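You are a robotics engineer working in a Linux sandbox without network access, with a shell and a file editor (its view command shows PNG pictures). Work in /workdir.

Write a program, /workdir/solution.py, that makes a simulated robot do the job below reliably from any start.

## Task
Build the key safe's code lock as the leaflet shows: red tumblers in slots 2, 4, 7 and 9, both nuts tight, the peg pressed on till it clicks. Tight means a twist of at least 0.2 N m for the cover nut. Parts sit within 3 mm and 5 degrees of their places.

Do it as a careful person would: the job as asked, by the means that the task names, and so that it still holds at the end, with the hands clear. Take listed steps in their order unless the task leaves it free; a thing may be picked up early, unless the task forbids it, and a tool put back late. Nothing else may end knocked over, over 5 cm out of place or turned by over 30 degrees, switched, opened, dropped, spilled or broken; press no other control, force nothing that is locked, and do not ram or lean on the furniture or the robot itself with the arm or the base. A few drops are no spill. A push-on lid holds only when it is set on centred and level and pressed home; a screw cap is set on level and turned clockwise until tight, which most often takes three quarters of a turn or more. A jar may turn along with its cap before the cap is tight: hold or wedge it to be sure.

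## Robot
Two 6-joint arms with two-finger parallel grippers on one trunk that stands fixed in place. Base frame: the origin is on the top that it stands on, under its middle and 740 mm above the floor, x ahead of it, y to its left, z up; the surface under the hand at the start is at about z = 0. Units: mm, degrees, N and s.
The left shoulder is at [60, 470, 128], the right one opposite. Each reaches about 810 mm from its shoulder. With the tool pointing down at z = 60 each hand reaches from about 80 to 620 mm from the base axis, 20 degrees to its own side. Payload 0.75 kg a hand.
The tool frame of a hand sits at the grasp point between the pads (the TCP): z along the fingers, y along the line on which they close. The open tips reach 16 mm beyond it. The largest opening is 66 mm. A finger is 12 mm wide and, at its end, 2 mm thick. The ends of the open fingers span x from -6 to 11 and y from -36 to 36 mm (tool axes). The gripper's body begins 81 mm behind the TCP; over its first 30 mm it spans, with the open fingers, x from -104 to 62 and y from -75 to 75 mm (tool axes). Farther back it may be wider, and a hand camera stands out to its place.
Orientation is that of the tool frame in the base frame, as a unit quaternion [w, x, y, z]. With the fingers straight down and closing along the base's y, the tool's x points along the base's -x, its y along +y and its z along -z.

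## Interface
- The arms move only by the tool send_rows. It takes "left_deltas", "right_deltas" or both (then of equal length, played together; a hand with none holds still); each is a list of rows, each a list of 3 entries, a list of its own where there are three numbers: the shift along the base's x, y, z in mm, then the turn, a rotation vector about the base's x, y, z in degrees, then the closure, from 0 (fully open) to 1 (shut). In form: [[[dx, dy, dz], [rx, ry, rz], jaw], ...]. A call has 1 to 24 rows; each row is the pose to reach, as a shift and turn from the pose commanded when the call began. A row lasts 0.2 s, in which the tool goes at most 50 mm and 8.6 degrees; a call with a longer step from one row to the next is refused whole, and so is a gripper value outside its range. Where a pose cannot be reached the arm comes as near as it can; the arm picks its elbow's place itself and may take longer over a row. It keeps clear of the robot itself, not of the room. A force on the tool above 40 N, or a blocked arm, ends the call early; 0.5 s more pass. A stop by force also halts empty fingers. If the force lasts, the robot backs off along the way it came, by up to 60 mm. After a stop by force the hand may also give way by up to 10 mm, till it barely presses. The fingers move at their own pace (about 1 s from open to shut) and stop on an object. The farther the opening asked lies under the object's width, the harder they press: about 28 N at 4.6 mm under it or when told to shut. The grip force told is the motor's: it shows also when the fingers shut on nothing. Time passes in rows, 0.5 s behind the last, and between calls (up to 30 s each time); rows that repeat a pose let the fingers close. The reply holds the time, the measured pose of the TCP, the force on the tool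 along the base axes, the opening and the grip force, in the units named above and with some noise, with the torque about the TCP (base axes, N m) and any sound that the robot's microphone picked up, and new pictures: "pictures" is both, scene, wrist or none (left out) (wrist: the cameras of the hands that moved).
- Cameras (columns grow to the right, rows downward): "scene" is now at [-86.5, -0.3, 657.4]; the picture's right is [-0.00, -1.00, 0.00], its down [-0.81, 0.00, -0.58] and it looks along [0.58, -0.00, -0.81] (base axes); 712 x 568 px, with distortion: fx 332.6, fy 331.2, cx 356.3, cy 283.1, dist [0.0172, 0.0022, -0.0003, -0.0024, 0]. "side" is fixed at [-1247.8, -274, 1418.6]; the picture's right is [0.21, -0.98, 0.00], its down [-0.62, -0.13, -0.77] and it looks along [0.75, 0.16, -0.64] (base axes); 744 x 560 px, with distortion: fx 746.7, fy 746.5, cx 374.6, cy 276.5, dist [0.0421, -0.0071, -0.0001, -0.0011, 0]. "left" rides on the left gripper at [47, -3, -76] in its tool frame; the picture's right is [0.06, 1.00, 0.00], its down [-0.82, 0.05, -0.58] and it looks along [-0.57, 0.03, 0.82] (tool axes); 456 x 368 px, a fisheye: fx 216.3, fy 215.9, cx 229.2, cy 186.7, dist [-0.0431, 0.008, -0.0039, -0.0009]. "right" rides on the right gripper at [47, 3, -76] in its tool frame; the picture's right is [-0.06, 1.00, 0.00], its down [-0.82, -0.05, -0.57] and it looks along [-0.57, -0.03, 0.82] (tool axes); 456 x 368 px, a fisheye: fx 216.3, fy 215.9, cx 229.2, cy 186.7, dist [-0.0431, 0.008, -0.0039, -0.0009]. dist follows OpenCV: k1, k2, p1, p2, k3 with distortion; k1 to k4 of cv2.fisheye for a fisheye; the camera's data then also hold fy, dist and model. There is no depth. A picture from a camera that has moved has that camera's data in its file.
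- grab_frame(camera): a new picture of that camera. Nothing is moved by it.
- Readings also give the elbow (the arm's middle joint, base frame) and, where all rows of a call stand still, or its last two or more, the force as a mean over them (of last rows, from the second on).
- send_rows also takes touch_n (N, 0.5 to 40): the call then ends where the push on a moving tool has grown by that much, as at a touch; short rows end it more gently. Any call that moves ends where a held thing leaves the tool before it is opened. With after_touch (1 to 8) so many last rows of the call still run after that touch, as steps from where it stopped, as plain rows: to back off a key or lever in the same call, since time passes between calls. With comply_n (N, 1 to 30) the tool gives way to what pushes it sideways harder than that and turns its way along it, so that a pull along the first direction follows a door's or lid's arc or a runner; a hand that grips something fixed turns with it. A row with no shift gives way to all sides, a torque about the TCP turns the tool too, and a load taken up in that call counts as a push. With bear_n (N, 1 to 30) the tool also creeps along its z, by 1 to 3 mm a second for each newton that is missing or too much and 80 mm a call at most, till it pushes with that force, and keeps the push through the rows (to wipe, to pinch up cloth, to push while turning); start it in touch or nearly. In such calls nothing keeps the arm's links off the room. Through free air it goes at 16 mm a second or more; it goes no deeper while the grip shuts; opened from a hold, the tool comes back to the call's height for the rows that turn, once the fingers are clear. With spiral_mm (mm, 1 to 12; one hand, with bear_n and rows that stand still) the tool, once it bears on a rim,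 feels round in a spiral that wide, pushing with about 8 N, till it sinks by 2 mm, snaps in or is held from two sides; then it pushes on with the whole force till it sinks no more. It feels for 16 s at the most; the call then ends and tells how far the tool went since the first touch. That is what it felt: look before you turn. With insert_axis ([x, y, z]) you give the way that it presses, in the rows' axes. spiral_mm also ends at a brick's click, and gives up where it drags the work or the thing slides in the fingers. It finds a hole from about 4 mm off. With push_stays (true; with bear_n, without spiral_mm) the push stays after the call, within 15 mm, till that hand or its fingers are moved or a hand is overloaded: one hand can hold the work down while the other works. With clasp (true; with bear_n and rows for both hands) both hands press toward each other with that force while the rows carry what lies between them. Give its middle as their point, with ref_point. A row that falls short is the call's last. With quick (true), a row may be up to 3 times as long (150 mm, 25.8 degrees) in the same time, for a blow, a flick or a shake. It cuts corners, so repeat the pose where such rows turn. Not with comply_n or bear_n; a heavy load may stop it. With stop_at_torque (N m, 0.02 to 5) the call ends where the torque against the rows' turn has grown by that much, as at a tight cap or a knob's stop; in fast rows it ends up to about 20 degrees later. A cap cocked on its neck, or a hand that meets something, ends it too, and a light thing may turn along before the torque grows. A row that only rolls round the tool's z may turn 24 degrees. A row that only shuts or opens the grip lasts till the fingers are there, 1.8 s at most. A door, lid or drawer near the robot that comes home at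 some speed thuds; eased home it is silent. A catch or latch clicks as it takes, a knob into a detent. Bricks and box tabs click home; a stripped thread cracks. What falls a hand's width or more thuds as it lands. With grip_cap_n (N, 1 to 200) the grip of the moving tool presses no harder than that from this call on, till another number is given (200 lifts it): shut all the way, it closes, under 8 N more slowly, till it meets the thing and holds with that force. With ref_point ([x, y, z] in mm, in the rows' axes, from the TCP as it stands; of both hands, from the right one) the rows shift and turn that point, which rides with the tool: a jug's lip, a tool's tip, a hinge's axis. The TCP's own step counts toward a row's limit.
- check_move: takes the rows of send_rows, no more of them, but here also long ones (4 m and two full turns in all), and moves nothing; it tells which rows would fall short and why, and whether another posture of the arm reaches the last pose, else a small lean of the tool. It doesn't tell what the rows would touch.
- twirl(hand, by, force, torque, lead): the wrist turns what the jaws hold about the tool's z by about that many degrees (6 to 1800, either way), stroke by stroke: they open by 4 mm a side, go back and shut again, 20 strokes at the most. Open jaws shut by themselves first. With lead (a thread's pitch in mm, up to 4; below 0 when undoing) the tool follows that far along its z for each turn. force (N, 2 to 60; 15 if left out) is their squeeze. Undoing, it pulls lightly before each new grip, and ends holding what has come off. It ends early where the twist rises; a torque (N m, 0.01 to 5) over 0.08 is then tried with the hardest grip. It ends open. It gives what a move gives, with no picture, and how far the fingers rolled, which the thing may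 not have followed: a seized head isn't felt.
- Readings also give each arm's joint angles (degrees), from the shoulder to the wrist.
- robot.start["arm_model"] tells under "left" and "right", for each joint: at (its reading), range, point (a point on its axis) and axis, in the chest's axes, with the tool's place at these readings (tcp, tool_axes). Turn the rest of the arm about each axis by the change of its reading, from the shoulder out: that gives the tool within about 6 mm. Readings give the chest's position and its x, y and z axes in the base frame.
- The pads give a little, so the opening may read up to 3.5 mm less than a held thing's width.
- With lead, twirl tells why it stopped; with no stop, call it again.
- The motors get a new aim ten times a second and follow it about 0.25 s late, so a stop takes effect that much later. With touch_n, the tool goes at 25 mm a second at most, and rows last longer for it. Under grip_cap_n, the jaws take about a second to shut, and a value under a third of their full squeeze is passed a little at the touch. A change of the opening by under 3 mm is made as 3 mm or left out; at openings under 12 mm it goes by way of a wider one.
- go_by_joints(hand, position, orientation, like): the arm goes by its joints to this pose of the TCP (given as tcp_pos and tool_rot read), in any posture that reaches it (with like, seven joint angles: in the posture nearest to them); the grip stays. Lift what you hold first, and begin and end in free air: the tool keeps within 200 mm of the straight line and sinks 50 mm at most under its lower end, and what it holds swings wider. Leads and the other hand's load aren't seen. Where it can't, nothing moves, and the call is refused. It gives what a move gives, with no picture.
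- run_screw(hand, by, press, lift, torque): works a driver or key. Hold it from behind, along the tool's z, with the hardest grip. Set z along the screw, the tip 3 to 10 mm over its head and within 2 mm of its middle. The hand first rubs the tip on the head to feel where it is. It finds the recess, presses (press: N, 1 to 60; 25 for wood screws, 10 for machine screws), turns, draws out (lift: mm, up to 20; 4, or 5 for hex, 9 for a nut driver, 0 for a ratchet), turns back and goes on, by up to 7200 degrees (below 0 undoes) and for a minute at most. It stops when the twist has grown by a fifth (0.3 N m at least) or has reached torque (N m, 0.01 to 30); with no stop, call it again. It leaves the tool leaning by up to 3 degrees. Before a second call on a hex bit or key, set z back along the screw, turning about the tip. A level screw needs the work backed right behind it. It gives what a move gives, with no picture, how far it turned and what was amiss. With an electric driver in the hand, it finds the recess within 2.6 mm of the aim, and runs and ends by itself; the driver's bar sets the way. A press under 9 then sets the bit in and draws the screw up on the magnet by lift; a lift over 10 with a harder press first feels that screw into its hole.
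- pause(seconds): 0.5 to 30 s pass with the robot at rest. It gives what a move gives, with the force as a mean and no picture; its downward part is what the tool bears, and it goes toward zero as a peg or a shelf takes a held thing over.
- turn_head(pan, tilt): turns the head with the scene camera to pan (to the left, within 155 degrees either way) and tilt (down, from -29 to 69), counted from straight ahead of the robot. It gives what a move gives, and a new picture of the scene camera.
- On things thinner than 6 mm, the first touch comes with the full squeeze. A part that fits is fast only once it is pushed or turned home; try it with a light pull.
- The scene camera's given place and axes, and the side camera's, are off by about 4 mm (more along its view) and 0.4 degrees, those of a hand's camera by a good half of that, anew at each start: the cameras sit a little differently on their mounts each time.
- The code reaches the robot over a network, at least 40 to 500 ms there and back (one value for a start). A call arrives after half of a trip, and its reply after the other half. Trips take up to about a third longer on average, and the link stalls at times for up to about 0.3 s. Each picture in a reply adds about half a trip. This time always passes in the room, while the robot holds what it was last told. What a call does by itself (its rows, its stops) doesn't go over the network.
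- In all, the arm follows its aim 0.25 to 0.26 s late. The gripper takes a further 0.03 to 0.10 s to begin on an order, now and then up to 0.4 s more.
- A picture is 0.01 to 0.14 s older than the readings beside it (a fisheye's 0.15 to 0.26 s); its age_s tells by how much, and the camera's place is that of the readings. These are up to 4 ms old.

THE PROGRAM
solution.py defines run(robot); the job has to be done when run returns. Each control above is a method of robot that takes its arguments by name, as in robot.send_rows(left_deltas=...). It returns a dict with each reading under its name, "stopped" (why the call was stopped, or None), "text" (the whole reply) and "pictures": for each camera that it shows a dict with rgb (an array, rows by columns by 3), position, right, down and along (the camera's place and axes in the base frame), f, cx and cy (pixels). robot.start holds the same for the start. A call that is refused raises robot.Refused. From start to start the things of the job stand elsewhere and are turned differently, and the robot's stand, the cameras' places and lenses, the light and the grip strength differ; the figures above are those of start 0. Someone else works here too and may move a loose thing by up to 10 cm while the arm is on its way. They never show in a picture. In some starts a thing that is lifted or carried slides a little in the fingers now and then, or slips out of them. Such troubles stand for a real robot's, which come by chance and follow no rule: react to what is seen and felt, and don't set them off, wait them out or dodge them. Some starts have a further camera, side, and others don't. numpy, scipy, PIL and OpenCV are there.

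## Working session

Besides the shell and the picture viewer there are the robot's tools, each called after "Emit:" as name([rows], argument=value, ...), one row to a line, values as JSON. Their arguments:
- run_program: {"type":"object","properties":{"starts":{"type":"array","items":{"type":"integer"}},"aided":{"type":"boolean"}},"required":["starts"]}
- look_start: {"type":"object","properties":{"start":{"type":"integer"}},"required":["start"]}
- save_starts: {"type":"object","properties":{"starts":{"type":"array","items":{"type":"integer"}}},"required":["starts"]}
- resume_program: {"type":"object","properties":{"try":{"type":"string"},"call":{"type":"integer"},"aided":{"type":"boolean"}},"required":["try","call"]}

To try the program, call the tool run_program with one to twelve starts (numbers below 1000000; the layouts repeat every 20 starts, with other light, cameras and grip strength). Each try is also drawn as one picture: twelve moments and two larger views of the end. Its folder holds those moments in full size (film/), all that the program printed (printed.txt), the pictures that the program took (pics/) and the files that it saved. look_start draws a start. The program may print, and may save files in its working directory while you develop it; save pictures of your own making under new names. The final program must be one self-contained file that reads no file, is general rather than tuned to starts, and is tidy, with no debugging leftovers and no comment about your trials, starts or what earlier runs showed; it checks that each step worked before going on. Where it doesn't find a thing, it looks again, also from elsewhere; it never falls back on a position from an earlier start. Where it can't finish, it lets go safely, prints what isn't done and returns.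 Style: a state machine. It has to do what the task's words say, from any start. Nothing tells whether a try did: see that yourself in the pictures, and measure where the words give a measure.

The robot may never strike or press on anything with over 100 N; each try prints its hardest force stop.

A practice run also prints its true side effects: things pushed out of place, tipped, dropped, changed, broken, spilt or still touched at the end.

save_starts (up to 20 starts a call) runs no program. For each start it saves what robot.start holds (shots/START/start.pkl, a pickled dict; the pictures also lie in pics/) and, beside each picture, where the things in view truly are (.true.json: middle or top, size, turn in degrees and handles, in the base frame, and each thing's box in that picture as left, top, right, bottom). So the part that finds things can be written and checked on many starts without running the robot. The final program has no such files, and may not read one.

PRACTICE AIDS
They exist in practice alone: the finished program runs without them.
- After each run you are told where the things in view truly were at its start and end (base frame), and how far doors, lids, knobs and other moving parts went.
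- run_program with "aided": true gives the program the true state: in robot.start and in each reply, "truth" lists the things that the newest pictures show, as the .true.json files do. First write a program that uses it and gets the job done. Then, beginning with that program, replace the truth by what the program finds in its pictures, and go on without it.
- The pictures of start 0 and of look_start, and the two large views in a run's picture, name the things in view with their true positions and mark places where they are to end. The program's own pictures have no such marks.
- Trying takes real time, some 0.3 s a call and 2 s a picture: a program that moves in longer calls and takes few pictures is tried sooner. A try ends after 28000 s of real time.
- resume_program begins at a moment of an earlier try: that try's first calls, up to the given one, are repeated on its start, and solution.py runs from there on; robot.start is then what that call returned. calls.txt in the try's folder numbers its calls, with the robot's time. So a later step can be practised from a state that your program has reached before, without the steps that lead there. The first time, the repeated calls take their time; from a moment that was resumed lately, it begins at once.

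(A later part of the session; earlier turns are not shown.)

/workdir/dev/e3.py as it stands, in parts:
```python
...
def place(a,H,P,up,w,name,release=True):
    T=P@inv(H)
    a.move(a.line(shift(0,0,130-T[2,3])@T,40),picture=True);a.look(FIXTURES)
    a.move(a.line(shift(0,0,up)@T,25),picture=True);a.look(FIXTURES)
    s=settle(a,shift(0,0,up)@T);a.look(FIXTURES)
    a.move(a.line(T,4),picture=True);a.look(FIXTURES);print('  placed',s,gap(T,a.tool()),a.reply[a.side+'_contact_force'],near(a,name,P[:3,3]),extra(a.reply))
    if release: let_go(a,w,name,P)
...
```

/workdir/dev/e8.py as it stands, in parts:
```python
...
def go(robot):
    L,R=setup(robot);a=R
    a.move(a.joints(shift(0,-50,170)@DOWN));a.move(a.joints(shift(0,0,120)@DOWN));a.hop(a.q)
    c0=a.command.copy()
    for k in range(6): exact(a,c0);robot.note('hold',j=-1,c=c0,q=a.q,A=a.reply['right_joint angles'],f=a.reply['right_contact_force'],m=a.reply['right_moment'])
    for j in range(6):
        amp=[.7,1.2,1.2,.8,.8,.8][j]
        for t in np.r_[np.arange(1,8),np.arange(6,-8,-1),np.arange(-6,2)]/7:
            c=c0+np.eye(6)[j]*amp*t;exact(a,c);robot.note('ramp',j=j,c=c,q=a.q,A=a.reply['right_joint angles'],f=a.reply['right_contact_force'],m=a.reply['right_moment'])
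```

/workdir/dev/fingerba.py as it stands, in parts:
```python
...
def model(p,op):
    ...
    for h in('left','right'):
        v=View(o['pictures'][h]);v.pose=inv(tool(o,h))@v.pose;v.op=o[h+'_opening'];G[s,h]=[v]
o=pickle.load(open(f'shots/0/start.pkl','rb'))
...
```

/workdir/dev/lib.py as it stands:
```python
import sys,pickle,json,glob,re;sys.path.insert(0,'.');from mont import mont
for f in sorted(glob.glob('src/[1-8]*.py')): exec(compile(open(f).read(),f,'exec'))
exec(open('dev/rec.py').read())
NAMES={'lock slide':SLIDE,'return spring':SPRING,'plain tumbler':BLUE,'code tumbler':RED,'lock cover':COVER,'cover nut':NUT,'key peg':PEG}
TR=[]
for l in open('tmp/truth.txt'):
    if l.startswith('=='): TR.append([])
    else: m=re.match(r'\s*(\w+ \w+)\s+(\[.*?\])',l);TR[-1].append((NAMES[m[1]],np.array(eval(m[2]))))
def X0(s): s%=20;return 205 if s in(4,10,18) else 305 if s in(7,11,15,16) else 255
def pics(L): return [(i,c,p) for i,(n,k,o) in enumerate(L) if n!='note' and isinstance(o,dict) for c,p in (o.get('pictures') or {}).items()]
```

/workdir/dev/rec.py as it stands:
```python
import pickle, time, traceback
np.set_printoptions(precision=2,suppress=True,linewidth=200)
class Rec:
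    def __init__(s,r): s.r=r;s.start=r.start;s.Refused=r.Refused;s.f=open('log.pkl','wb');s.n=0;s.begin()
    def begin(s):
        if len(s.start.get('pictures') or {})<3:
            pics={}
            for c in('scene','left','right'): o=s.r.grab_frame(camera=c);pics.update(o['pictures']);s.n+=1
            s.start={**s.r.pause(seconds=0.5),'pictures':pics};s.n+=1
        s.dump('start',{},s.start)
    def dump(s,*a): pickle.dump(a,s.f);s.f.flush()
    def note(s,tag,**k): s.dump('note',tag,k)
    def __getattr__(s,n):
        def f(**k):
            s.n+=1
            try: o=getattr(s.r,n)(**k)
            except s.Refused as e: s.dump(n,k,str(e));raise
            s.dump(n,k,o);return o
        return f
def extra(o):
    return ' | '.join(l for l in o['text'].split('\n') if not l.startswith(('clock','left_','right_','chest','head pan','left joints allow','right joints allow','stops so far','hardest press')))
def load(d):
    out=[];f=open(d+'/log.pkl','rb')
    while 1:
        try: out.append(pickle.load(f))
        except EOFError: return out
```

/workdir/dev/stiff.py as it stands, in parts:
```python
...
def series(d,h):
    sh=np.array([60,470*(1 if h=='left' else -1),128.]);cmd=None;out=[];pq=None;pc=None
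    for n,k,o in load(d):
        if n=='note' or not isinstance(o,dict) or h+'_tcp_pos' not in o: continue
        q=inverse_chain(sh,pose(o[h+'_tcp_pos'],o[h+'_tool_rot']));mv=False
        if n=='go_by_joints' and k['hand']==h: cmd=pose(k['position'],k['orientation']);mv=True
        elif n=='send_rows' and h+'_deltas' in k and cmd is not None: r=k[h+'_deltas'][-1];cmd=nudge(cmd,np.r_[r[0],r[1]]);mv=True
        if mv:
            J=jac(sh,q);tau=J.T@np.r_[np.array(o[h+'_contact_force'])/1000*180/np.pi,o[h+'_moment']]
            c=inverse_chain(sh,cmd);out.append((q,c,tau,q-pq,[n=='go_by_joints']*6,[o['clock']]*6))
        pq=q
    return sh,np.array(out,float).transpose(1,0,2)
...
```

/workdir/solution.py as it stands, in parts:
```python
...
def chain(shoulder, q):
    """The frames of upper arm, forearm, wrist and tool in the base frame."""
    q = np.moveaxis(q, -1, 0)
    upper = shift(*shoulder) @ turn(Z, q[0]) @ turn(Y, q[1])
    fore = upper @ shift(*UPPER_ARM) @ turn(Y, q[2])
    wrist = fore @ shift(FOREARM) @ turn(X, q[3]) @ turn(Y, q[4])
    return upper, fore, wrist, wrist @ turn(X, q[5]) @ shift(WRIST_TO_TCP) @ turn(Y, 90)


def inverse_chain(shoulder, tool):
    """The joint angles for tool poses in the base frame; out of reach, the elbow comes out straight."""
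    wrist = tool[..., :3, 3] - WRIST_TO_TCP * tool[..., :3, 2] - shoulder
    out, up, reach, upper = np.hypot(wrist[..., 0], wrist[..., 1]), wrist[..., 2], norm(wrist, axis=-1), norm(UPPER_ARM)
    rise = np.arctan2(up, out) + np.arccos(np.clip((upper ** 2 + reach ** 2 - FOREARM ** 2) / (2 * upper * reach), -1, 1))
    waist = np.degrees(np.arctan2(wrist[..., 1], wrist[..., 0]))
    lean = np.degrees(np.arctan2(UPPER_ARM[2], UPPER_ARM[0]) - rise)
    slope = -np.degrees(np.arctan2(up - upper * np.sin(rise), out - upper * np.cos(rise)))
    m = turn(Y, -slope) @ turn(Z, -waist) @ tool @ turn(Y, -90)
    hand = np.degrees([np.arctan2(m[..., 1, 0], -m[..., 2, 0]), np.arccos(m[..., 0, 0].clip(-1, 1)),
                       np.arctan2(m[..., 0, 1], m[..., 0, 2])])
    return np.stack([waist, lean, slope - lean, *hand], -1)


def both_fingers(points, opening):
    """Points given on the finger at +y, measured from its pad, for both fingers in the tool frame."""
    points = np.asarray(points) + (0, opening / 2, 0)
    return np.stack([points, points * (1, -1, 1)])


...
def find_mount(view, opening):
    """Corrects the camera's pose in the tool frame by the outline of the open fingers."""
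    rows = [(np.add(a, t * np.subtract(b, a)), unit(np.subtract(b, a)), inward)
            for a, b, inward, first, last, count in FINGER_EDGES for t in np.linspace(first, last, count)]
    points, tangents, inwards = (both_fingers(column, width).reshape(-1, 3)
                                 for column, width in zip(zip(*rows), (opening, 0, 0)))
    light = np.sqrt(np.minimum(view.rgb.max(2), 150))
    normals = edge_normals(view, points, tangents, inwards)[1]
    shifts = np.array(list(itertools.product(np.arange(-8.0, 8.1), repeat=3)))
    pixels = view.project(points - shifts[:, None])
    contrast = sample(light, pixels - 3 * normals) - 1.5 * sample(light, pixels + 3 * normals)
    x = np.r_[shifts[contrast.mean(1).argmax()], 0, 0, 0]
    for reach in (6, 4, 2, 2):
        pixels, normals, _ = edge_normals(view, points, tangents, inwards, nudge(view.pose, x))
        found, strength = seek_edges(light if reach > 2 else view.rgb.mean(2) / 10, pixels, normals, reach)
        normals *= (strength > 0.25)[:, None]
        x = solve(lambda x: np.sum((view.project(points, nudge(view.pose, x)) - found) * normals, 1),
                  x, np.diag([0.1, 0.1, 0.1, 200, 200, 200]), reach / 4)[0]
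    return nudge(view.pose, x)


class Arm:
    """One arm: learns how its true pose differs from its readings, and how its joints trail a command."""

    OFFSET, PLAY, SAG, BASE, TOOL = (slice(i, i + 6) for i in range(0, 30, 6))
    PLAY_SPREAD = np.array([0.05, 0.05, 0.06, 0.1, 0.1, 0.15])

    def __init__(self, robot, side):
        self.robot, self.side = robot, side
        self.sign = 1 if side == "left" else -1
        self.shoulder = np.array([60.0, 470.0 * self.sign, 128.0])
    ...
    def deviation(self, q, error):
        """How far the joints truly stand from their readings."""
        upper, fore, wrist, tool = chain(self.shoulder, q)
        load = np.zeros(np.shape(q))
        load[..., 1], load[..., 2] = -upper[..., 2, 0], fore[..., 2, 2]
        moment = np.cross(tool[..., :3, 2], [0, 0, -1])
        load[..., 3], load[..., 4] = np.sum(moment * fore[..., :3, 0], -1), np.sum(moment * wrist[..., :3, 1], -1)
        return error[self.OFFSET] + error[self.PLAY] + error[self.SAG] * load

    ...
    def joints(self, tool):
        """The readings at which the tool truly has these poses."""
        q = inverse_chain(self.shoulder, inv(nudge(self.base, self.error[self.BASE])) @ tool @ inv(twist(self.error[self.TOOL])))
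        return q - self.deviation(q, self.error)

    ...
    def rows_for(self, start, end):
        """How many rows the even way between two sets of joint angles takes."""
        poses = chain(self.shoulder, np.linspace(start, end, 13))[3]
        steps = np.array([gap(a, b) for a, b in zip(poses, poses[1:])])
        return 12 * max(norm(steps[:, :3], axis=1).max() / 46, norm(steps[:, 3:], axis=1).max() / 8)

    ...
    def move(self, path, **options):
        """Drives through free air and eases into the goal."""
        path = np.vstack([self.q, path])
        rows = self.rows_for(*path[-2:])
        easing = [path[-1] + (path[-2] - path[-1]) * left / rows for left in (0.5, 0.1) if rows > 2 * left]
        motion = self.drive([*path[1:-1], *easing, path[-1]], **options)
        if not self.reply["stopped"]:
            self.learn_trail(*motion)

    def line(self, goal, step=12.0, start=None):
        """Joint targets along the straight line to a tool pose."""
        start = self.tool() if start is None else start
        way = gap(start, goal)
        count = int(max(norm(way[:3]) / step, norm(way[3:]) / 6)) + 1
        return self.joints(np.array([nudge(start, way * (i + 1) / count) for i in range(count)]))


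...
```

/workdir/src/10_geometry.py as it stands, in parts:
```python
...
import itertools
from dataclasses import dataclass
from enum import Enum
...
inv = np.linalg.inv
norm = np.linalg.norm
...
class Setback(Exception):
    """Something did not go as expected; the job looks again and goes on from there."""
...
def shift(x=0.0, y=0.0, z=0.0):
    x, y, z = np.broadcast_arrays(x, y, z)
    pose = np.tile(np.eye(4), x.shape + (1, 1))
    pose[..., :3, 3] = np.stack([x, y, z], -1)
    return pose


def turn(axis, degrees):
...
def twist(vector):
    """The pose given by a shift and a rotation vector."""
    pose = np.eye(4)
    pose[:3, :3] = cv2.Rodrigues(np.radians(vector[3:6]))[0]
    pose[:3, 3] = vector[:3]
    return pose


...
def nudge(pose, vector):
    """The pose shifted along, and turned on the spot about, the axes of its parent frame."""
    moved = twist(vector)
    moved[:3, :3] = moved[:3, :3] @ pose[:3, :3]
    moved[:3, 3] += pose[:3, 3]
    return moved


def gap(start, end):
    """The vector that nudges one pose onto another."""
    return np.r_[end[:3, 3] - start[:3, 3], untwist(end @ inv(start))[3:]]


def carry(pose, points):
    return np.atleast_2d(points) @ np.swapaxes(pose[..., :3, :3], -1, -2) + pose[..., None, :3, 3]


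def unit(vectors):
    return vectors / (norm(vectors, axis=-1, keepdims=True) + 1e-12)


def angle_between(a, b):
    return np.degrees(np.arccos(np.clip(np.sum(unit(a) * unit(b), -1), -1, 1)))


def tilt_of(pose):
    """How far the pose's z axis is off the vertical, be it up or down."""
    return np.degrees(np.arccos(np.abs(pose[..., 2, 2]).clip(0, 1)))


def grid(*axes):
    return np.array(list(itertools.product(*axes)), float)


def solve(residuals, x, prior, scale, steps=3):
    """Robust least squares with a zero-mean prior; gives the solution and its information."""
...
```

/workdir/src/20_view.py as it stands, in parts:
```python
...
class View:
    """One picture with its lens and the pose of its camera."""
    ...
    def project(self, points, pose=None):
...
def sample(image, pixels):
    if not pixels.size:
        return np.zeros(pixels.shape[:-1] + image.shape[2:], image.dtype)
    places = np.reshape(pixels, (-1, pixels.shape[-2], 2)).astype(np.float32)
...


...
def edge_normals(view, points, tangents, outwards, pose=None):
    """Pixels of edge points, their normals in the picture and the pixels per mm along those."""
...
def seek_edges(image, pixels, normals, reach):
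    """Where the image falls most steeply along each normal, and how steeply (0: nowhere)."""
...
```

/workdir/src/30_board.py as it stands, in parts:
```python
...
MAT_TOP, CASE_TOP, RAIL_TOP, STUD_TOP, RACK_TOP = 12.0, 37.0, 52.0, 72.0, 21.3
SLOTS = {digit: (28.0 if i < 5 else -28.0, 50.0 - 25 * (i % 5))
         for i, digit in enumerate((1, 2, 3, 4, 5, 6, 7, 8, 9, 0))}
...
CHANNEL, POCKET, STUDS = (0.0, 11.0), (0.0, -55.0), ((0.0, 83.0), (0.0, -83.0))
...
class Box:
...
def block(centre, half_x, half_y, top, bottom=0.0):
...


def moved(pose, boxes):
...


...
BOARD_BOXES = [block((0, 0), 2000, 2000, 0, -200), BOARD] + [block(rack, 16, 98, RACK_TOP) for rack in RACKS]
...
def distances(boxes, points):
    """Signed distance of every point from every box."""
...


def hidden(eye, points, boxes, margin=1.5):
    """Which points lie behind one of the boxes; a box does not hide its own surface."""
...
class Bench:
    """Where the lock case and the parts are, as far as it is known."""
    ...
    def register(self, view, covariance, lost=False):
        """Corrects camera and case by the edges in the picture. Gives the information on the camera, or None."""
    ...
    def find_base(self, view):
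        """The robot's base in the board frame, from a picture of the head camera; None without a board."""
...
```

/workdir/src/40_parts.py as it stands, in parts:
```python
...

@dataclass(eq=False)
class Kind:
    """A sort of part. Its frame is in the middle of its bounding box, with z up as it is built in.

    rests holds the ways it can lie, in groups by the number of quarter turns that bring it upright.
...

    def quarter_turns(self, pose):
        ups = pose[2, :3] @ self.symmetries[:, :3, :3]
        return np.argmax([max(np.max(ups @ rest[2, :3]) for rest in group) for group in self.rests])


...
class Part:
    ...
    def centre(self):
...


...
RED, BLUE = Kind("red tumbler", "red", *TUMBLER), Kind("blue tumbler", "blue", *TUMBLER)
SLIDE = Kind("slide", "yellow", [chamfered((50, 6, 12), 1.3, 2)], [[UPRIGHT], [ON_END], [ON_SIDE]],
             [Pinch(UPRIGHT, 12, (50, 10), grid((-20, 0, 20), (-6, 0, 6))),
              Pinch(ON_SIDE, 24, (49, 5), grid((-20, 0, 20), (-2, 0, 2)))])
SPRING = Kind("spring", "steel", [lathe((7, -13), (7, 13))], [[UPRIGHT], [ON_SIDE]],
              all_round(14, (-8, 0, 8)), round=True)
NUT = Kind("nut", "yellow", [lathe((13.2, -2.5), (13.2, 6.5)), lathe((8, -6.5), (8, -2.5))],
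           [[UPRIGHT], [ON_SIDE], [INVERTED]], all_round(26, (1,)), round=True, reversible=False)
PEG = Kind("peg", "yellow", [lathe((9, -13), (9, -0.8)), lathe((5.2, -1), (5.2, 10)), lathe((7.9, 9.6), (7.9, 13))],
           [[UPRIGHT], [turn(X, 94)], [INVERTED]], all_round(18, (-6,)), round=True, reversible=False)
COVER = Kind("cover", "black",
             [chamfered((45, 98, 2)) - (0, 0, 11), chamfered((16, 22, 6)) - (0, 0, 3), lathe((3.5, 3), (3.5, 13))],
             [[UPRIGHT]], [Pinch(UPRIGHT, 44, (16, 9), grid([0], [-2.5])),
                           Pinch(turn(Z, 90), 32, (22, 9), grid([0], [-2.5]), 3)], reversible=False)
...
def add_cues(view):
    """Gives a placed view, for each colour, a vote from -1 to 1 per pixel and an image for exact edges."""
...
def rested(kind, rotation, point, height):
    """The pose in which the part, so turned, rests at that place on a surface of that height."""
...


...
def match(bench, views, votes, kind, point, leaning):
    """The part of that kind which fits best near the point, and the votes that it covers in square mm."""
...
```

```bash
cd /workdir && cat > src/50_arm.py <<'E'
# ---------------------------------------------------------------- the arms

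UPPER_ARM, FOREARM, WRIST_TO_TCP = np.array([59.55, 0.0, 300.0]), 300.0, 199.75
JOINT_LIMITS = np.array([[-150, -60, -72, -150, 10, -165], [150, 66, 81, 150, 120, 165]])
STIFFNESS = np.array([0.75, 4.6, 3.96, 0.18, 0.65, 0.18])  # N m per degree
DROOP = np.diag([0, 0.78, 0.62, 0.57, 0.42, 0])  # degrees per unit of gravity load
DROOP[1, 2], DROOP[1, 4], DROOP[2, 4] = 0.77, 0.2, 0.25
FULL_OPENING = 66.0
TIP, PAD = np.array([4.3, 0.0, 16.0]), np.array([3.8, 0.0, 12.5])
DOWN = turn(Y, 180)


def chain(shoulder, q):
    """The frames of upper arm, forearm, wrist and tool in the base frame."""
    q = np.moveaxis(q, -1, 0)
    upper = shift(*shoulder) @ turn(Z, q[0]) @ turn(Y, q[1])
    fore = upper @ shift(*UPPER_ARM) @ turn(Y, q[2])
    wrist = fore @ shift(FOREARM) @ turn(X, q[3]) @ turn(Y, q[4])
    return upper, fore, wrist, wrist @ turn(X, q[5]) @ shift(WRIST_TO_TCP) @ turn(Y, 90)


def inverse_chain(shoulder, tool):
    """The joint angles for tool poses in the base frame; out of reach, the elbow comes out straight."""
    wrist = tool[..., :3, 3] - WRIST_TO_TCP * tool[..., :3, 2] - shoulder
    out, up, reach, upper = np.hypot(wrist[..., 0], wrist[..., 1]), wrist[..., 2], norm(wrist, axis=-1), norm(UPPER_ARM)
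    cosine = (upper ** 2 + reach ** 2 - FOREARM ** 2) / (2 * upper * reach)
    rise = np.arctan2(up, out) + np.arccos(np.clip(cosine, -1, 1))
    waist = np.degrees(np.arctan2(wrist[..., 1], wrist[..., 0]))
    lean = np.degrees(np.arctan2(UPPER_ARM[2], UPPER_ARM[0]) - rise)
    slope = -np.degrees(np.arctan2(up - upper * np.sin(rise), out - upper * np.cos(rise)))
    m = turn(Y, -slope) @ turn(Z, -waist) @ tool @ turn(Y, -90)
    hand = np.degrees([np.arctan2(m[..., 1, 0], -m[..., 2, 0]), np.arccos(m[..., 0, 0].clip(-1, 1)),
                       np.arctan2(m[..., 0, 1], m[..., 0, 2])])
    return np.stack([waist, lean, slope - lean, *hand], -1)


def strain(q):
    """How awkward a posture is: infinite beyond the joints' ranges, high near a straight elbow or wrist."""
    within = ((q > JOINT_LIMITS[0]) & (q < JOINT_LIMITS[1])).all(-1)
    cost = (np.maximum(-45 - q[..., 2], 0) / 20) ** 2 + (np.maximum(35 - q[..., 4], 0) / 20) ** 2
    return np.where(within, cost + (q[..., 3] / 110) ** 2 + (q[..., 5] / 300) ** 2, np.inf)


def both_fingers(points, opening):
    """Points given on the finger at +y, measured from its pad, for both fingers in the tool frame."""
    points = np.asarray(points) + (0, opening / 2, 0)
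    return np.stack([points, points * (1, -1, 1)])


FINGER_EDGES = (((-0.8, 0, 15.2), (-26.4, 7.05, -55), (1, 1, 0), 0.04, 0.6, 24),
                ((9.4, 0.16, 15.2), (20.2, 24.7, -40), (0, -1, 0), 0.06, 0.6, 20),
                ((-0.8, 0, 15.2), (9.4, 0, 15.2), (0, 0, -1), 0.2, 0.8, 8))
FINGER_PIECES = (((-0.6, 0, 16), (9.3, 0, 16), (9.3, 2.4, 16), (21, 24, -40), (21, 5, -40), (-24, 6, -58),
                  (-22, 30, -58)),
                 ((27, 5, -46), (27, 30, -46), (34, 7, -58), (34, 36, -58), (30, 7, -78), (30, 60, -78),
                  (-22, 7, -78), (-22, 60, -78), (-22, 6, -55)))


def find_mount(view, opening):
    """Corrects the camera's pose in the tool frame by the outline of the open fingers."""
    rows = [(np.add(a, t * np.subtract(b, a)), unit(np.subtract(b, a)), inward)
            for a, b, inward, first, last, count in FINGER_EDGES for t in np.linspace(first, last, count)]
    points, tangents, inwards = (both_fingers(column, width).reshape(-1, 3)
                                 for column, width in zip(zip(*rows), (opening, 0, 0)))
    light = np.sqrt(np.minimum(view.rgb.max(2), 150))
    normals = edge_normals(view, points, tangents, inwards)[1]
    shifts = grid(*[range(-8, 9)] * 3)
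    pixels = view.project(points - shifts[:, None])
    contrast = sample(light, pixels - 3 * normals) - 1.5 * sample(light, pixels + 3 * normals)
    x = np.r_[shifts[contrast.mean(1).argmax()], 0, 0, 0]
    for reach in (6, 4, 2, 2):
        pixels, normals, _ = edge_normals(view, points, tangents, inwards, nudge(view.pose, x))
        found, strength = seek_edges(light if reach > 2 else view.rgb.mean(2) / 10, pixels, normals, reach)
        normals *= (strength > 0.25)[:, None]
        x = solve(lambda x: np.sum((view.project(points, nudge(view.pose, x)) - found) * normals, 1),
                  x, np.diag([0.1, 0.1, 0.1, 200, 200, 200]), reach / 4)[0]
    return nudge(view.pose, x)


class Arm:
    """One arm: learns how its true pose differs from its readings, and how its joints trail a command."""

    OFFSET, PLAY, SAG, BASE, TOOL = (slice(i, i + 6) for i in range(0, 30, 6))
    PLAY_SPREAD = np.array([0.05, 0.05, 0.06, 0.1, 0.1, 0.15])
    BOARD_CREEP = np.array([0.05, 0.05, 0, 0, 0, 0.005])

    def __init__(self, robot, side, base):
        self.robot, self.side, self.base = robot, side, base
        self.sign = 1 if side == "left" else -1
        self.shoulder = np.array([60.0, 470.0 * self.sign, 128.0])
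        self.parking = np.array([-8.0 * self.sign, -8, 10, 0, 88, -8 * self.sign])
        self.error = np.zeros(30)
        self.spread = np.diag(np.r_[0.9, 0.7, 0.8, 2.2, 2, 2, self.PLAY_SPREAD, 0, 0.3, 0.4, 0.3, 0.3, 0,
                                    4, 4, 0.5, 0.15, 0.15, 0.4, 0.4, 0.4, 0.4, 0.2, 0.2, 0.2] ** 2)
        self.trail = np.c_[np.zeros(6), [0.24, 0.55, 0.43, 0.06, 0.03, 0.3]]
        self.trail_spread = np.tile(np.diag([0.15, 0.08]) ** 2, (6, 1, 1))
        self.q, self.command, self.jaw = None, None, 0.0
        self.read(robot.start)
        view = View(self.picture)
        view.pose = inv(chain(self.shoulder, self.q)[3]) @ view.pose
        self.mount = find_mount(view, self.opening)

    def read(self, reply):
        reading = shift(*reply[self.side + "_tcp_pos"])
        reading[:3, :3] = Rotation.from_quat(np.roll(reply[self.side + "_tool_rot"], -1)).as_matrix()
        q = inverse_chain(self.shoulder, reading)
        if self.q is not None:
            keep = np.ones(30)
            keep[self.PLAY] = np.exp(-np.abs(q - self.q).mean() / 10 - 0.08)
            self.error *= keep
            self.spread *= np.outer(keep, keep)
            self.spread[self.PLAY, self.PLAY] += np.diag((1 - keep[self.PLAY] ** 2) * self.PLAY_SPREAD ** 2)
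        self.q, self.reply, self.opening = q, reply, reply[self.side + "_opening"]
        self.picture = (reply.get("pictures") or {}).get(self.side)

    def gravity_load(self, q):
        upper, fore, wrist, tool = chain(self.shoulder, q)
        load = np.zeros(np.shape(q))
        load[..., 1], load[..., 2] = -upper[..., 2, 0], fore[..., 2, 2]
        moment = np.cross(tool[..., :3, 2], [0, 0, -1])
        load[..., 3], load[..., 4] = np.sum(moment * fore[..., :3, 0], -1), np.sum(moment * wrist[..., :3, 1], -1)
        return load

    def deviation(self, q, error):
        """How far the joints truly stand from their readings."""
        return error[self.OFFSET] + error[self.PLAY] + error[self.SAG] * self.gravity_load(q)

    def frames(self, q=None, error=None):
        q, error = self.q if q is None else q, self.error if error is None else error
        base = nudge(self.base, error[self.BASE])
        *links, tool = (base @ frame for frame in chain(self.shoulder, q + self.deviation(q, error)))
        return *links, tool @ twist(error[self.TOOL])

    def tool(self, q=None, error=None):
        return self.frames(q, error)[3]

    def joints(self, tool):
        """The readings at which the tool truly has these poses."""
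        in_base = inv(nudge(self.base, self.error[self.BASE])) @ tool @ inv(twist(self.error[self.TOOL]))
        q = inverse_chain(self.shoulder, in_base)
        return q - self.deviation(q, self.error)

    def look(self, bench):
        """A picture of the hand camera; what it shows of the bench corrects the arm's model."""
        view = View(self.picture or self.robot.grab_frame(camera=self.side)["pictures"][self.side])
        self.picture = None
        for piece in FINGER_PIECES:
            for finger in both_fingers(piece, self.opening):
                between = (finger + finger[:, None]).reshape(-1, 3) / 2
                cv2.fillConvexPoly(view.clear, cv2.convexHull(view.project(between, self.mount).astype(np.int32)), 0)
        view.clear = cv2.erode(view.clear, np.ones((7, 7)), borderValue=0)
        view.pose = self.tool() @ self.mount
        jacobian = np.array([gap(view.pose, self.tool(error=self.error + step) @ self.mount)
                             for step in np.eye(30) * 0.01]).T * 100
        self.spread[self.BASE, self.BASE] += np.diag(self.BOARD_CREEP ** 2)
        cross = self.spread @ jacobian.T
        covariance = jacobian @ cross
        information = bench.register(view, covariance, lost=np.trace(covariance[3:, 3:]) > 2)
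        if information is not None:
            for _ in range(2):
                self.error += cross @ np.linalg.solve(covariance, gap(self.tool() @ self.mount, view.pose))
            self.spread -= cross @ np.linalg.solve(np.eye(6) + information @ covariance, information) @ cross.T
            self.spread = (self.spread + self.spread.T) / 2
        return add_cues(view)

    def lead(self, q, heading):
        """The command that brings the joints to q against gravity and friction."""
        return q - self.gravity_load(q) @ DROOP.T + self.trail[:, 0] + heading * self.trail[:, 1]

    def learn_trail(self, heading, travel):
        miss = self.command - self.lead(self.q, heading)
        for j in range(6):
            self.trail_spread[j, 0, 0] += 5e-5 + 2e-4 * travel[:3].mean()
            if abs(heading[j]) > 0.9 and travel[j] > 0.4:
                row = np.array([1, heading[j]])
                cross = self.trail_spread[j] @ row
                gain = cross / (row @ cross + 0.2 ** 2)
                self.trail[j] += gain * miss[j].clip(-0.6, 0.6)
                self.trail_spread[j] -= np.outer(gain, cross)

    def take_command(self):
        """Commands the present pose outright, so that rows can count from a pose that is known."""
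        command = self.lead(self.q, 0)
        pose = chain(self.shoulder, command)[3]
        self.read(self.robot.go_by_joints(
            hand=self.side, position=pose[:3, 3].tolist(), like=list(self.reply[self.side + "_joint angles"]),
            orientation=np.roll(Rotation.from_matrix(pose[:3, :3]).as_quat(), 1).tolist()))
        self.command = self.q if self.reply["stopped"] else command

    def send(self, steps, picture=False, **options):
        """Sends rows. Tells whether they ran to their end; only a stop at a torque is no setback."""
        rows = [[step[:3].tolist(), step[3:].tolist(), self.jaw] for step in steps]
        if picture:
            options["pictures"] = "wrist"
        self.read(self.robot.send_rows(**{self.side + "_deltas": rows}, **options))
        stopped = self.reply["stopped"]
        if stopped or "out of reach" in self.reply["text"]:
            self.command = None
        if stopped and "torque" not in stopped:
            raise Setback(stopped)
        return not stopped

    def rows_for(self, start, end):
        """How many rows the even way between two sets of joint angles takes."""
        poses = chain(self.shoulder, np.linspace(start, end, 13))[3]
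        turned = Rotation.from_matrix((inv(poses[:-1]) @ poses[1:])[:, :3, :3]).magnitude()
        return 12 * max(norm(np.diff(poses[:, :3, 3], axis=0), axis=1).max() / 46, np.degrees(turned.max()) / 8)

    def play(self, commands, picture=False, **options):
        if self.command is None:
            self.take_command()
        poses = [chain(self.shoulder, self.command)[3]]
        for start, end in zip([self.command, *commands], commands):
            poses.extend(chain(self.shoulder, np.linspace(start, end, int(self.rows_for(start, end)) + 2)[1:])[3])
        poses += [poses[-1]] * picture
        self.command = commands[-1]
        for first in range(0, len(poses) - 1, 24):
            steps = [gap(poses[first], pose) for pose in poses[first + 1:first + 25]]
            self.send(steps, picture and first + 25 >= len(poses), **options)

    def drive(self, path, picture=False):
        """Goes through joint targets, one to a row where they lie close. Gives the joints' last headings."""
        path = np.atleast_2d(path)
        heading = np.tanh(np.diff(np.vstack([self.q, path]), axis=0) / 0.04)
        self.play(self.lead(path, heading), picture)
        return heading[-1]

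    def move(self, path, picture=False):
        """Drives through free air and eases into the goal."""
        path, before = np.vstack([self.q, path]), self.q
        rows = self.rows_for(*path[-2:])
        easing = [path[-1] + (path[-2] - path[-1]) * left / rows for left in (0.5, 0.1) if rows > 2.5 * left]
        heading = self.drive([*path[1:-1], *easing, path[-1]], picture)
        self.learn_trail(heading, np.abs(self.q - before))

    def line(self, goal, step=12.0):
        """Joint targets along the straight line to a tool pose."""
        start = self.tool()
        way = gap(start, goal)
        count = int(max(norm(way[:3]) / step, norm(way[3:]) / 6)) + 1
        path = self.joints(np.array([nudge(start, way * (i + 1) / count) for i in range(count)]))
        if np.abs(np.diff(np.vstack([self.q, path]), axis=0)).max() > 60 or path[:, 2].min() < JOINT_LIMITS[0, 2] - 5:
            raise Setback("a pose is out of reach")
        return path

    def push(self, newtons, picture=False):
        """Presses down on what the tool touches."""
        lever = (self.tool(self.q + np.eye(6) * 0.01)[:, 2, 3] - self.tool()[2, 3]) / np.radians(0.01) / 1000
        deflection = -newtons * lever / STIFFNESS
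        self.play([self.lead(self.q, np.tanh(deflection / 0.2)) + deflection], picture)

    def roll(self, angle, pace=22.0, **options):
        """Turns the last joint alone to that angle. Tells whether it got there."""
        if self.command is None:
            self.take_command()
        way = angle - self.command[5]
        axis = np.r_[0, 0, 0, chain(self.shoulder, self.command)[3][:3, 2]]
        self.command = np.r_[self.command[:5], angle]
        return self.send(np.linspace(0, way, int(abs(way) / pace) + 2)[1:, None] * axis, **options)

    def set_opening(self, opening):
        """The opening for the rows to come."""
        self.jaw = float(np.clip(1 - opening / FULL_OPENING, 0, 1))

    def grip(self, opening, picture=False):
        self.set_opening(opening)
        self.send(np.zeros((1 + picture, 6)), picture)


E
cat > src/60_plan.py <<'E'
# ---------------------------------------------------------------- room to move

FINGER_BALLS = np.array([(x, y, 16 - depth, 0) for depth in (0, 3, 7, 12, 18, 25, 33, 42, 52)
                         for x in np.linspace(-0.8 - 0.37 * depth, 9.4 + 0.21 * depth, 3 + depth // 18)
                         for y in (0.06 * depth, 2.5 + 0.44 * depth)]
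                        + [(x, y, z, 16) for x in (-9, 18) for y, z in ((20, -55), (20, -72), (45, -80))])
HAND_BALLS = np.vstack([grid((-9, 19), np.linspace(-60, 60, 6), [-97], [20]), grid((-45, -80), [0], [-105], [30]),
                        grid([0], [0], (-135, -170, -200), [40]), (48, 0, -84, 22)])
FOREARM_BALLS = grid(np.linspace(0, 300, 7), [0], [0], [34])
SHOULDER_BALL = np.array([[0, 0, 300, 27.0]])
LEAFLET_FOOT, LEAFLET_LEAN = 228.0, 28.0
LOOSE_LAYER = block((0, 0), 2000, 2000, 45, -200)


def furniture(base, leaflet_foot=LEAFLET_FOOT):
    """The leaflet behind the board, and the robot's mast, its shoulders and the walls beside them."""
    leaflet = Box(shift(leaflet_foot) @ turn(Y, LEAFLET_LEAN) @ shift(80, 0, 170), np.array([80, 345, 170]))
    fixed = [block((0, 0), 50, 50, 30), block((0, 0), 26, 26, 700)]
    for side in (1, -1):
        fixed += [block((60, 470 * side), 95, 95, 25), block((60, 470 * side), 62, 62, 190),
                  block((0, 785 * side), 2000, 200, 2000)]
    return [leaflet, *moved(base, fixed)]


def clearances(arm, q, opening, boxes, load=None):
    """For each posture, how near the arm and the points of its load come to each box."""
    upper, fore, _, tool = arm.frames(np.atleast_2d(q))
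    fingers = [np.c_[finger, FINGER_BALLS[:, 3]] for finger in both_fingers(FINGER_BALLS[:, :3], opening)]
    hand = np.vstack([*fingers, HAND_BALLS] + ([] if load is None else [np.c_[load, np.zeros(len(load))]]))
    links = ((tool, hand), (fore, FOREARM_BALLS), (upper, SHOULDER_BALL))
    centres = np.concatenate([carry(frame, balls[:, :3]) for frame, balls in links], 1)
    radii = np.concatenate([balls[:, 3] for _, balls in links])
    low = centres[..., 2].min(0) - radii < 130
    result = np.full((len(centres), len(boxes)), 30.0)
    for i, box in enumerate(boxes):
        chosen = low | (box.half[2] > 50)
        if chosen.any():
            away = distances([box], centres[:, chosen].reshape(-1, 3)).reshape(len(centres), -1) - radii[chosen]
            result[:, i] = away.min(1)
    return result


def route(arm, goal, boxes, load=None):
    """Joint targets that lead to the goal and keep clear of the boxes."""
    boxes = boxes + [LOOSE_LAYER]
    opening = max(arm.opening, FULL_OPENING * (1 - arm.jaw))
    wanted = np.minimum(clearances(arm, [arm.q, goal], opening, boxes, load).min(0) - 1.5, 14)

    def raised(q, height):
        return arm.joints(shift(0, 0, height) @ arm.tool(q)).clip(*JOINT_LIMITS)

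    def hub(y):
        return np.r_[arm.joints(shift(30, arm.sign * y, 190) @ DOWN)[:5], (arm.q[5] + goal[5]) / 2].clip(*JOINT_LIMITS)

    heights = sorted(itertools.product((0, 40, 90), repeat=2), key=sum)
    ways = [([raised(arm.q, a)] if a else []) + middle + ([raised(goal, b)] if b else []) + [goal]
            for middle in ([], [hub(140)], [hub(280)]) for a, b in heights]
    spare = []
    for way in ways:
        postures = np.vstack([np.linspace(a, b, int(3 * arm.rows_for(a, b)) + 3) for a, b in zip([arm.q] + way, way)])
        spare.append((clearances(arm, postures, opening, boxes, load) - wanted).min())
        if spare[-1] >= 0:
            return way
    if max(spare) < -8:
        raise Setback("no free way for the arm")
    return ways[np.argmax(spare)]


def best_posture(arm, tools, costs, opening, boxes, margin):
    """The joint angles of the cheapest of these tool poses that is in reach and has room, or None."""
    q = arm.joints(tools)
    costs = costs + strain(q) + np.abs(q - arm.q)[:, 3:].sum(1) / 200
    order = np.argsort(costs)[:np.isfinite(costs).sum()]
    for first in range(0, len(order), 40):
        batch = order[first:first + 40]
        free = clearances(arm, q[batch], opening, boxes).min(1) > margin
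        if free.any():
            return q[batch[free.argmax()]]
    return None


def leaning_tools(tilts):
    """Tool turns that point down, or off that by the given angles toward all sides, with any roll."""
    side, tilt, roll = np.array([row for row in grid(range(0, 360, 30), tilts, range(0, 360, 30))
                                 if row[1] or not row[0]]).T
    return turn(Z, side) @ turn(Y, tilt) @ turn(Z, roll) @ DOWN


def viewpoint(arm, point, distance, boxes, earlier):
    """A posture from which the hand camera sees the point, and from another side than in the earlier views."""
    tools = shift(*point) @ leaning_tools((0, 15, 30, 45)) @ shift(6, 0, -distance)
    eyes = (tools @ arm.mount)[:, :3, 3]
    others = [box for box, away in zip(boxes, distances(boxes, point)[:, 0]) if away > 3]
    costs = (angle_between(eyes - point, [0, 0, 1]) / 15 - 2) ** 2 / 2
    costs += 3 * hidden(eyes, point[None], others, 2)
    for view in earlier:
        costs += (np.maximum(42 - angle_between(eyes - point, view.pose[:3, 3] - point), 0) / 10) ** 2
    return best_posture(arm, tools, costs, FULL_OPENING, boxes, 14)


# ---------------------------------------------------------------- how to take a part and where to put it

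PAD_POINTS = grid(np.linspace(-0.5, 9, 5), [0], (9, 11, 13, 15))
BACK_OFF = 32.0
SPOTS = grid((-85, 95, 125, 155), range(-300, 301, 40), [MAT_TOP + 15])


@dataclass(eq=False)
class Transfer:
    """One pick and place. grasp is the tool's pose in the part's frame, goal the part's pose at the end."""
    arm: Arm
    part: Part
    grasp: np.ndarray
    width: float
    opening: float
    cost: float
    goal: np.ndarray = None
    to_seat: bool = False


def backed_off(tools, distance=BACK_OFF):
    """Tool poses moved up, within the plane of the pads."""
    across = tools[..., :3, 1]
    up = unit((0, 0, 1) - across * across[..., 2:])
    return shift(*np.moveaxis(up * distance, -1, 0)) @ tools


def room_along(arm, tools, opening, boxes):
    """The room at the tool poses and above them. The ground may come nearer than other things."""
    q = arm.joints(np.concatenate([backed_off(tools, height) for height in (0, 14, BACK_OFF)]))
    room = clearances(arm, q, opening, boxes)
    room[:, [box in BOARD_BOXES[:2] for box in boxes]] += 1.5
    return room.min(1).reshape(3, -1).min(0)


def strain_along(arm, tools):
    low, high = arm.joints(tools), arm.joints(backed_off(tools, BACK_OFF + 8))
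    return np.where(np.abs(high - low).max(-1) < 45, np.maximum(strain(low), strain(high)), np.inf)


def picks(arm, part, boxes, margin):
    """The ways in which the arm can take the part where it lies."""
    found = []
    for pinch in part.kind.pinches:
        slope = abs((part.pose @ pinch.frame)[2, 1])
        if slope > (0.3 if part.kind.round else 0.72):
            continue
        x, z, pitch = np.array([(*spot, pitch) for spot in pinch.spots for pitch in range(0, 360, 10)]).T
        on_face = shift(x, 0, z) @ turn(Y, pitch)
        on_face = np.vstack([on_face, on_face @ turn(Z, 180)]) @ shift(*-PAD)
        touching = (np.abs(carry(on_face, PAD_POINTS)[..., ::2]) < pinch.face).all(-1).mean(-1)
        grasps = pinch.frame @ on_face
        tools = part.pose @ grasps
        costs = strain_along(arm, tools) + (tilt_of(tools) / 60) ** 2 + pinch.cost + 5 * slope ** 2
        costs += 4 * (1 - touching) ** 2 + np.abs(np.tile(x, 2)) / 20
        chosen = np.flatnonzero(np.isfinite(costs) & (tools[:, 2, 2] < -0.45) & (touching > 0.4))
        for slack, extra in ((14, 0), (7, 1)):
            if len(chosen):
                room = room_along(arm, tools[chosen], pinch.width + slack, boxes)
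                tight = 0.4 * np.maximum(5 - room, 0) + extra
                found += [Transfer(arm, part, grasps[i], pinch.width, pinch.width + slack, costs[i] + cost)
                          for i, cost in zip(chosen[room > margin], tight[room > margin])]
                chosen = chosen[room < 3]
    return sorted(found, key=lambda pick: pick.cost)


def complete(options, goals, goal_costs, boxes, tilt_weight):
    """The cheapest of one arm's picks, with the one of the goals that it can be brought to; or None."""
    if not options or not len(goals):
        return None
    grasps = np.array([pick.grasp for pick in options])
    goal_of, pick_of = np.nonzero((goals[:, 2, :3] @ grasps[:, :3, 2].T < -0.3)
                                  & (np.abs(goals[:, 2, :3] @ grasps[:, :3, 1].T) < 0.1))
    tools = goals[goal_of] @ grasps[pick_of]
    costs = np.array([pick.cost for pick in options])[pick_of] + goal_costs[goal_of]
    costs += tilt_weight * (tilt_of(tools) / 45) ** 2 + strain_along(options[0].arm, tools)
    order = np.argsort(costs)[:np.isfinite(costs).sum()]
    misses = np.zeros(len(options))
    for i in order:
        pick = options[pick_of[i]]
        if misses[pick_of[i]] < 6 and misses.sum() < 600:
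            if room_along(pick.arm, tools[i][None], pick.width + 8, boxes)[0] > 2.5:
                return replace(pick, goal=goals[goal_of[i]], cost=costs[i])
            misses[pick_of[i]] += 1
    return None


def spots_for(part, rests, boxes):
    """Poses in which the part can be set down on a free piece of the mat, and what each costs."""
    room = distances([box for box in boxes if box not in BOARD_BOXES[:2]], SPOTS).min(0)
    goals, costs = [], []
    for rest in rests:
        spare = room - norm(carry(rest, part.kind.corners)[:, :2], axis=1).max()
        cost = (np.maximum(45 - spare, 0) / 20) ** 2 + np.abs(np.abs(SPOTS[:, 1]) - 60) / 200
        cost[(spare < 14) | (norm(SPOTS - part.centre, axis=1) < 30)] = np.inf
        turns = [turn(Z, yaw) @ rest @ symmetry for yaw in range(0, 360, 30) for symmetry in part.kind.symmetries]
        turns = np.unique(np.round(turns, 9) + 0.0, axis=0)
        for i in np.argsort(cost)[:min(8, np.isfinite(cost).sum())]:
            goals += list(rested(part.kind, rest, SPOTS[i], MAT_TOP) @ inv(rest) @ turns)
            costs += [cost[i]] * len(turns)
    return np.array(goals), np.array(costs)


def plan_transfer(arms, part, seat, boxes, margin):
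    """Takes the part to its seat if that can be done; else to a free spot, as near to upright as can be."""
    options = [picks(arm, part, boxes, margin) for arm in arms]

    def cheapest(goals, costs, tilt_weight):
        plans = [complete(ways, goals, costs, boxes, tilt_weight) for ways in options]
        return min(filter(None, plans), key=lambda plan: plan.cost, default=None)

    if not any(options):
        return None
    if seat is not None:
        plan = cheapest(seat @ part.kind.symmetries, np.zeros(len(part.kind.symmetries)), 1.5)
        if plan:
            return replace(plan, to_seat=True)
    for rests in part.kind.rests:
        plan = cheapest(*spots_for(part, rests, boxes), 0.7)
        if plan:
            return plan
    return None


E
sed -i 's/^from dataclasses import dataclass$/from dataclasses import dataclass, replace/' src/10_geometry.py
python - <<'E'
s=open('src/40_parts.py').read()
i=s.index("\n    def quarter_turns");j=s.index("\n\n@dataclass(eq=False)\nclass Part")
s=s[:i]+s[j:]
open('src/40_parts.py','w').write(s)
E
cat > dev/t_plan.py <<'E'
exec(open('dev/lib.py').read())
def bench_of(s):
    o=pickle.load(open(f'shots/{s}/start.pkl','rb'))
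    B=Bench();v=View(o['pictures']['scene']);b=B.find_base(v);add_cues(v);x0=X0(s)
    T=[t for f in glob.glob(f'shots/{s}/pics/*.true.json') for t in json.load(open(f))] 
    return o,B,v,b,x0
for s in map(int,sys.argv[1:]):
    o,B,v,b,x0=bench_of(s)
    lines=open('tmp/truth.txt').read().split('== start')[s+1].split('\n')[1:]
    for (k,c),l in zip(TR[s],lines):
        c=c-[x0,0,0];yaw,tilt=map(float,re.search(r'\] \[.*?\] (\S+) (\S+)',l).groups())
        if tilt==0: P=shift(*c)@turn(Z,yaw+90*(k in(RED,BLUE,COVER)))
        elif k is NUT: P=shift(*c)@turn(Z,90*(s==18))@turn(X,tilt)
        else: P=match(B,[v],[v.votes[k.colour]],k,c,False)[0].pose;P[:2,3]=c[:2];P[2,3]=c[2] if tilt_of(P)>45 else P[2,3]
        B.parts.append(Part(k,P))
    class F: start=o
    arms=[Arm(F,h,b) for h in('left','right')];out=[];t=time.time()
    for p in B.parts:
        seat={RED:shift(*SLOTS[4],41),BLUE:shift(*SLOTS[5],41),SLIDE:shift(*CHANNEL,39)@turn(Z,90),SPRING:shift(*POCKET,40),COVER:shift(0,0,67),NUT:shift(0,83*np.sign(p.centre[1]+150),70),PEG:shift(0,0,88)}[p.kind]
        bx=B.boxes(p)+furniture(b,max(228,(carry(p.pose,p.kind.corners)@[1,0,-.53]).max()))+(moved(shift(0,0,67),COVER.boxes) if p.kind in(NUT,PEG) else [])
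        pl=plan_transfer(arms,p,seat,bx,2.5)
        if pl is None: out.append(f'NONE {p.kind.name}{p.centre.round()}')
        elif not pl.to_seat or pl.cost>3: out.append(f'{p.kind.name[:5]}{p.centre.astype(int)} {pl.arm.side[0]} {"seat" if pl.to_seat else "STAGE"} c{pl.cost:.1f} t{tilt_of(p.pose@pl.grasp):.0f}/{tilt_of(pl.goal@pl.grasp):.0f};')
    print(s,round(time.time()-t),*out)
E
(OMP_NUM_THREADS=1 python dev/t_plan.py $(seq 0 9) > tmp/o1 2>&1 &  OMP_NUM_THREADS=1 python dev/t_plan.py $(seq 10 19) > tmp/o2 2>&1; wait; cat tmp/o1 tmp/o2)
```

```text
0 9 blue [ 74 371   4] l seat c5.4 t40/50;
1 8 blue [ 33 382   4] l seat c4.0 t40/50; blue [-56 375   4] l STAGE c3.1 t30/60; peg[ 107 -267   21] r seat c3.1 t44/50;
2 9
3 9 red t[148 380   4] l seat c4.0 t40/50; blue [-133  218    4] l seat c4.1 t40/50;
4 11 peg[ 143 -225   21] r seat c3.2 t44/50;
5 9 peg[ 148 -331   21] r seat c3.6 t44/50;
6 9 blue [ 38 369   4] l seat c5.3 t40/50; red t[-134  346    4] l STAGE c3.9 t30/60; peg[ 154 -222   21] r seat c4.3 t24/70;
7 8 peg[ 113 -325   21] r seat c3.1 t44/50;
8 10 red t[ 26 370   4] l STAGE c3.7 t40/50; blue [102 371   7] l seat c3.2 t40/50; peg[  95 -328   24] r STAGE c1.3 t50/36;
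9 8 blue [-140   97    4] l seat c4.2 t40/50; red t[-48 372   4] l STAGE c3.6 t40/50; peg[ 133 -278   21] r seat c3.0 t54/40;
10 12 red t[-136  168    4] l STAGE c3.7 t40/50;
11 9 peg[  67 -222   21] r seat c3.7 t34/60;
12 9 blue [-23 383   4] l seat c4.1 t40/50; peg[ 146 -276   21] r seat c3.6 t34/60;
13 8 blue [-144  345    7] l STAGE c2.2 t30/60; peg[ 114 -275   21] r seat c4.6 t24/70;
14 9 blue [-133  254    4] l seat c5.4 t40/50; red t[-136  188    4] l STAGE c4.0 t40/50; peg[  49 -195   21] r seat c3.7 t34/60;
15 8 red t[ 85 303  16] l STAGE c4.4 t30/60; peg[ 113 -378    9] r seat c3.4 t34/60;
16 8 blue [-141   41    4] l seat c4.2 t40/50;
17 10 NONE spring[218.  10.   7.] red t[125 371   4] l STAGE c3.7 t40/50; blue [-138  -40    4] l STAGE c0.8 t0/0; red t[ 35 371   4] l seat c4.2 t40/50; red t[-144  211    4] l STAGE c3.6 t40/50; peg[ 149 -233   21] r seat c3.1 t44/50;
18 10 red t[ -7 215  16] l STAGE c4.7 t40/50; nut[227 -51  14] r STAGE c1.2 t37/10; peg[ 169 -253   21] r seat c3.6 t34/60;
19 9 blue [-144   73    7] r STAGE c0.1 t0/0; peg[ 137 -227   21] r seat c4.4 t24/70;
```

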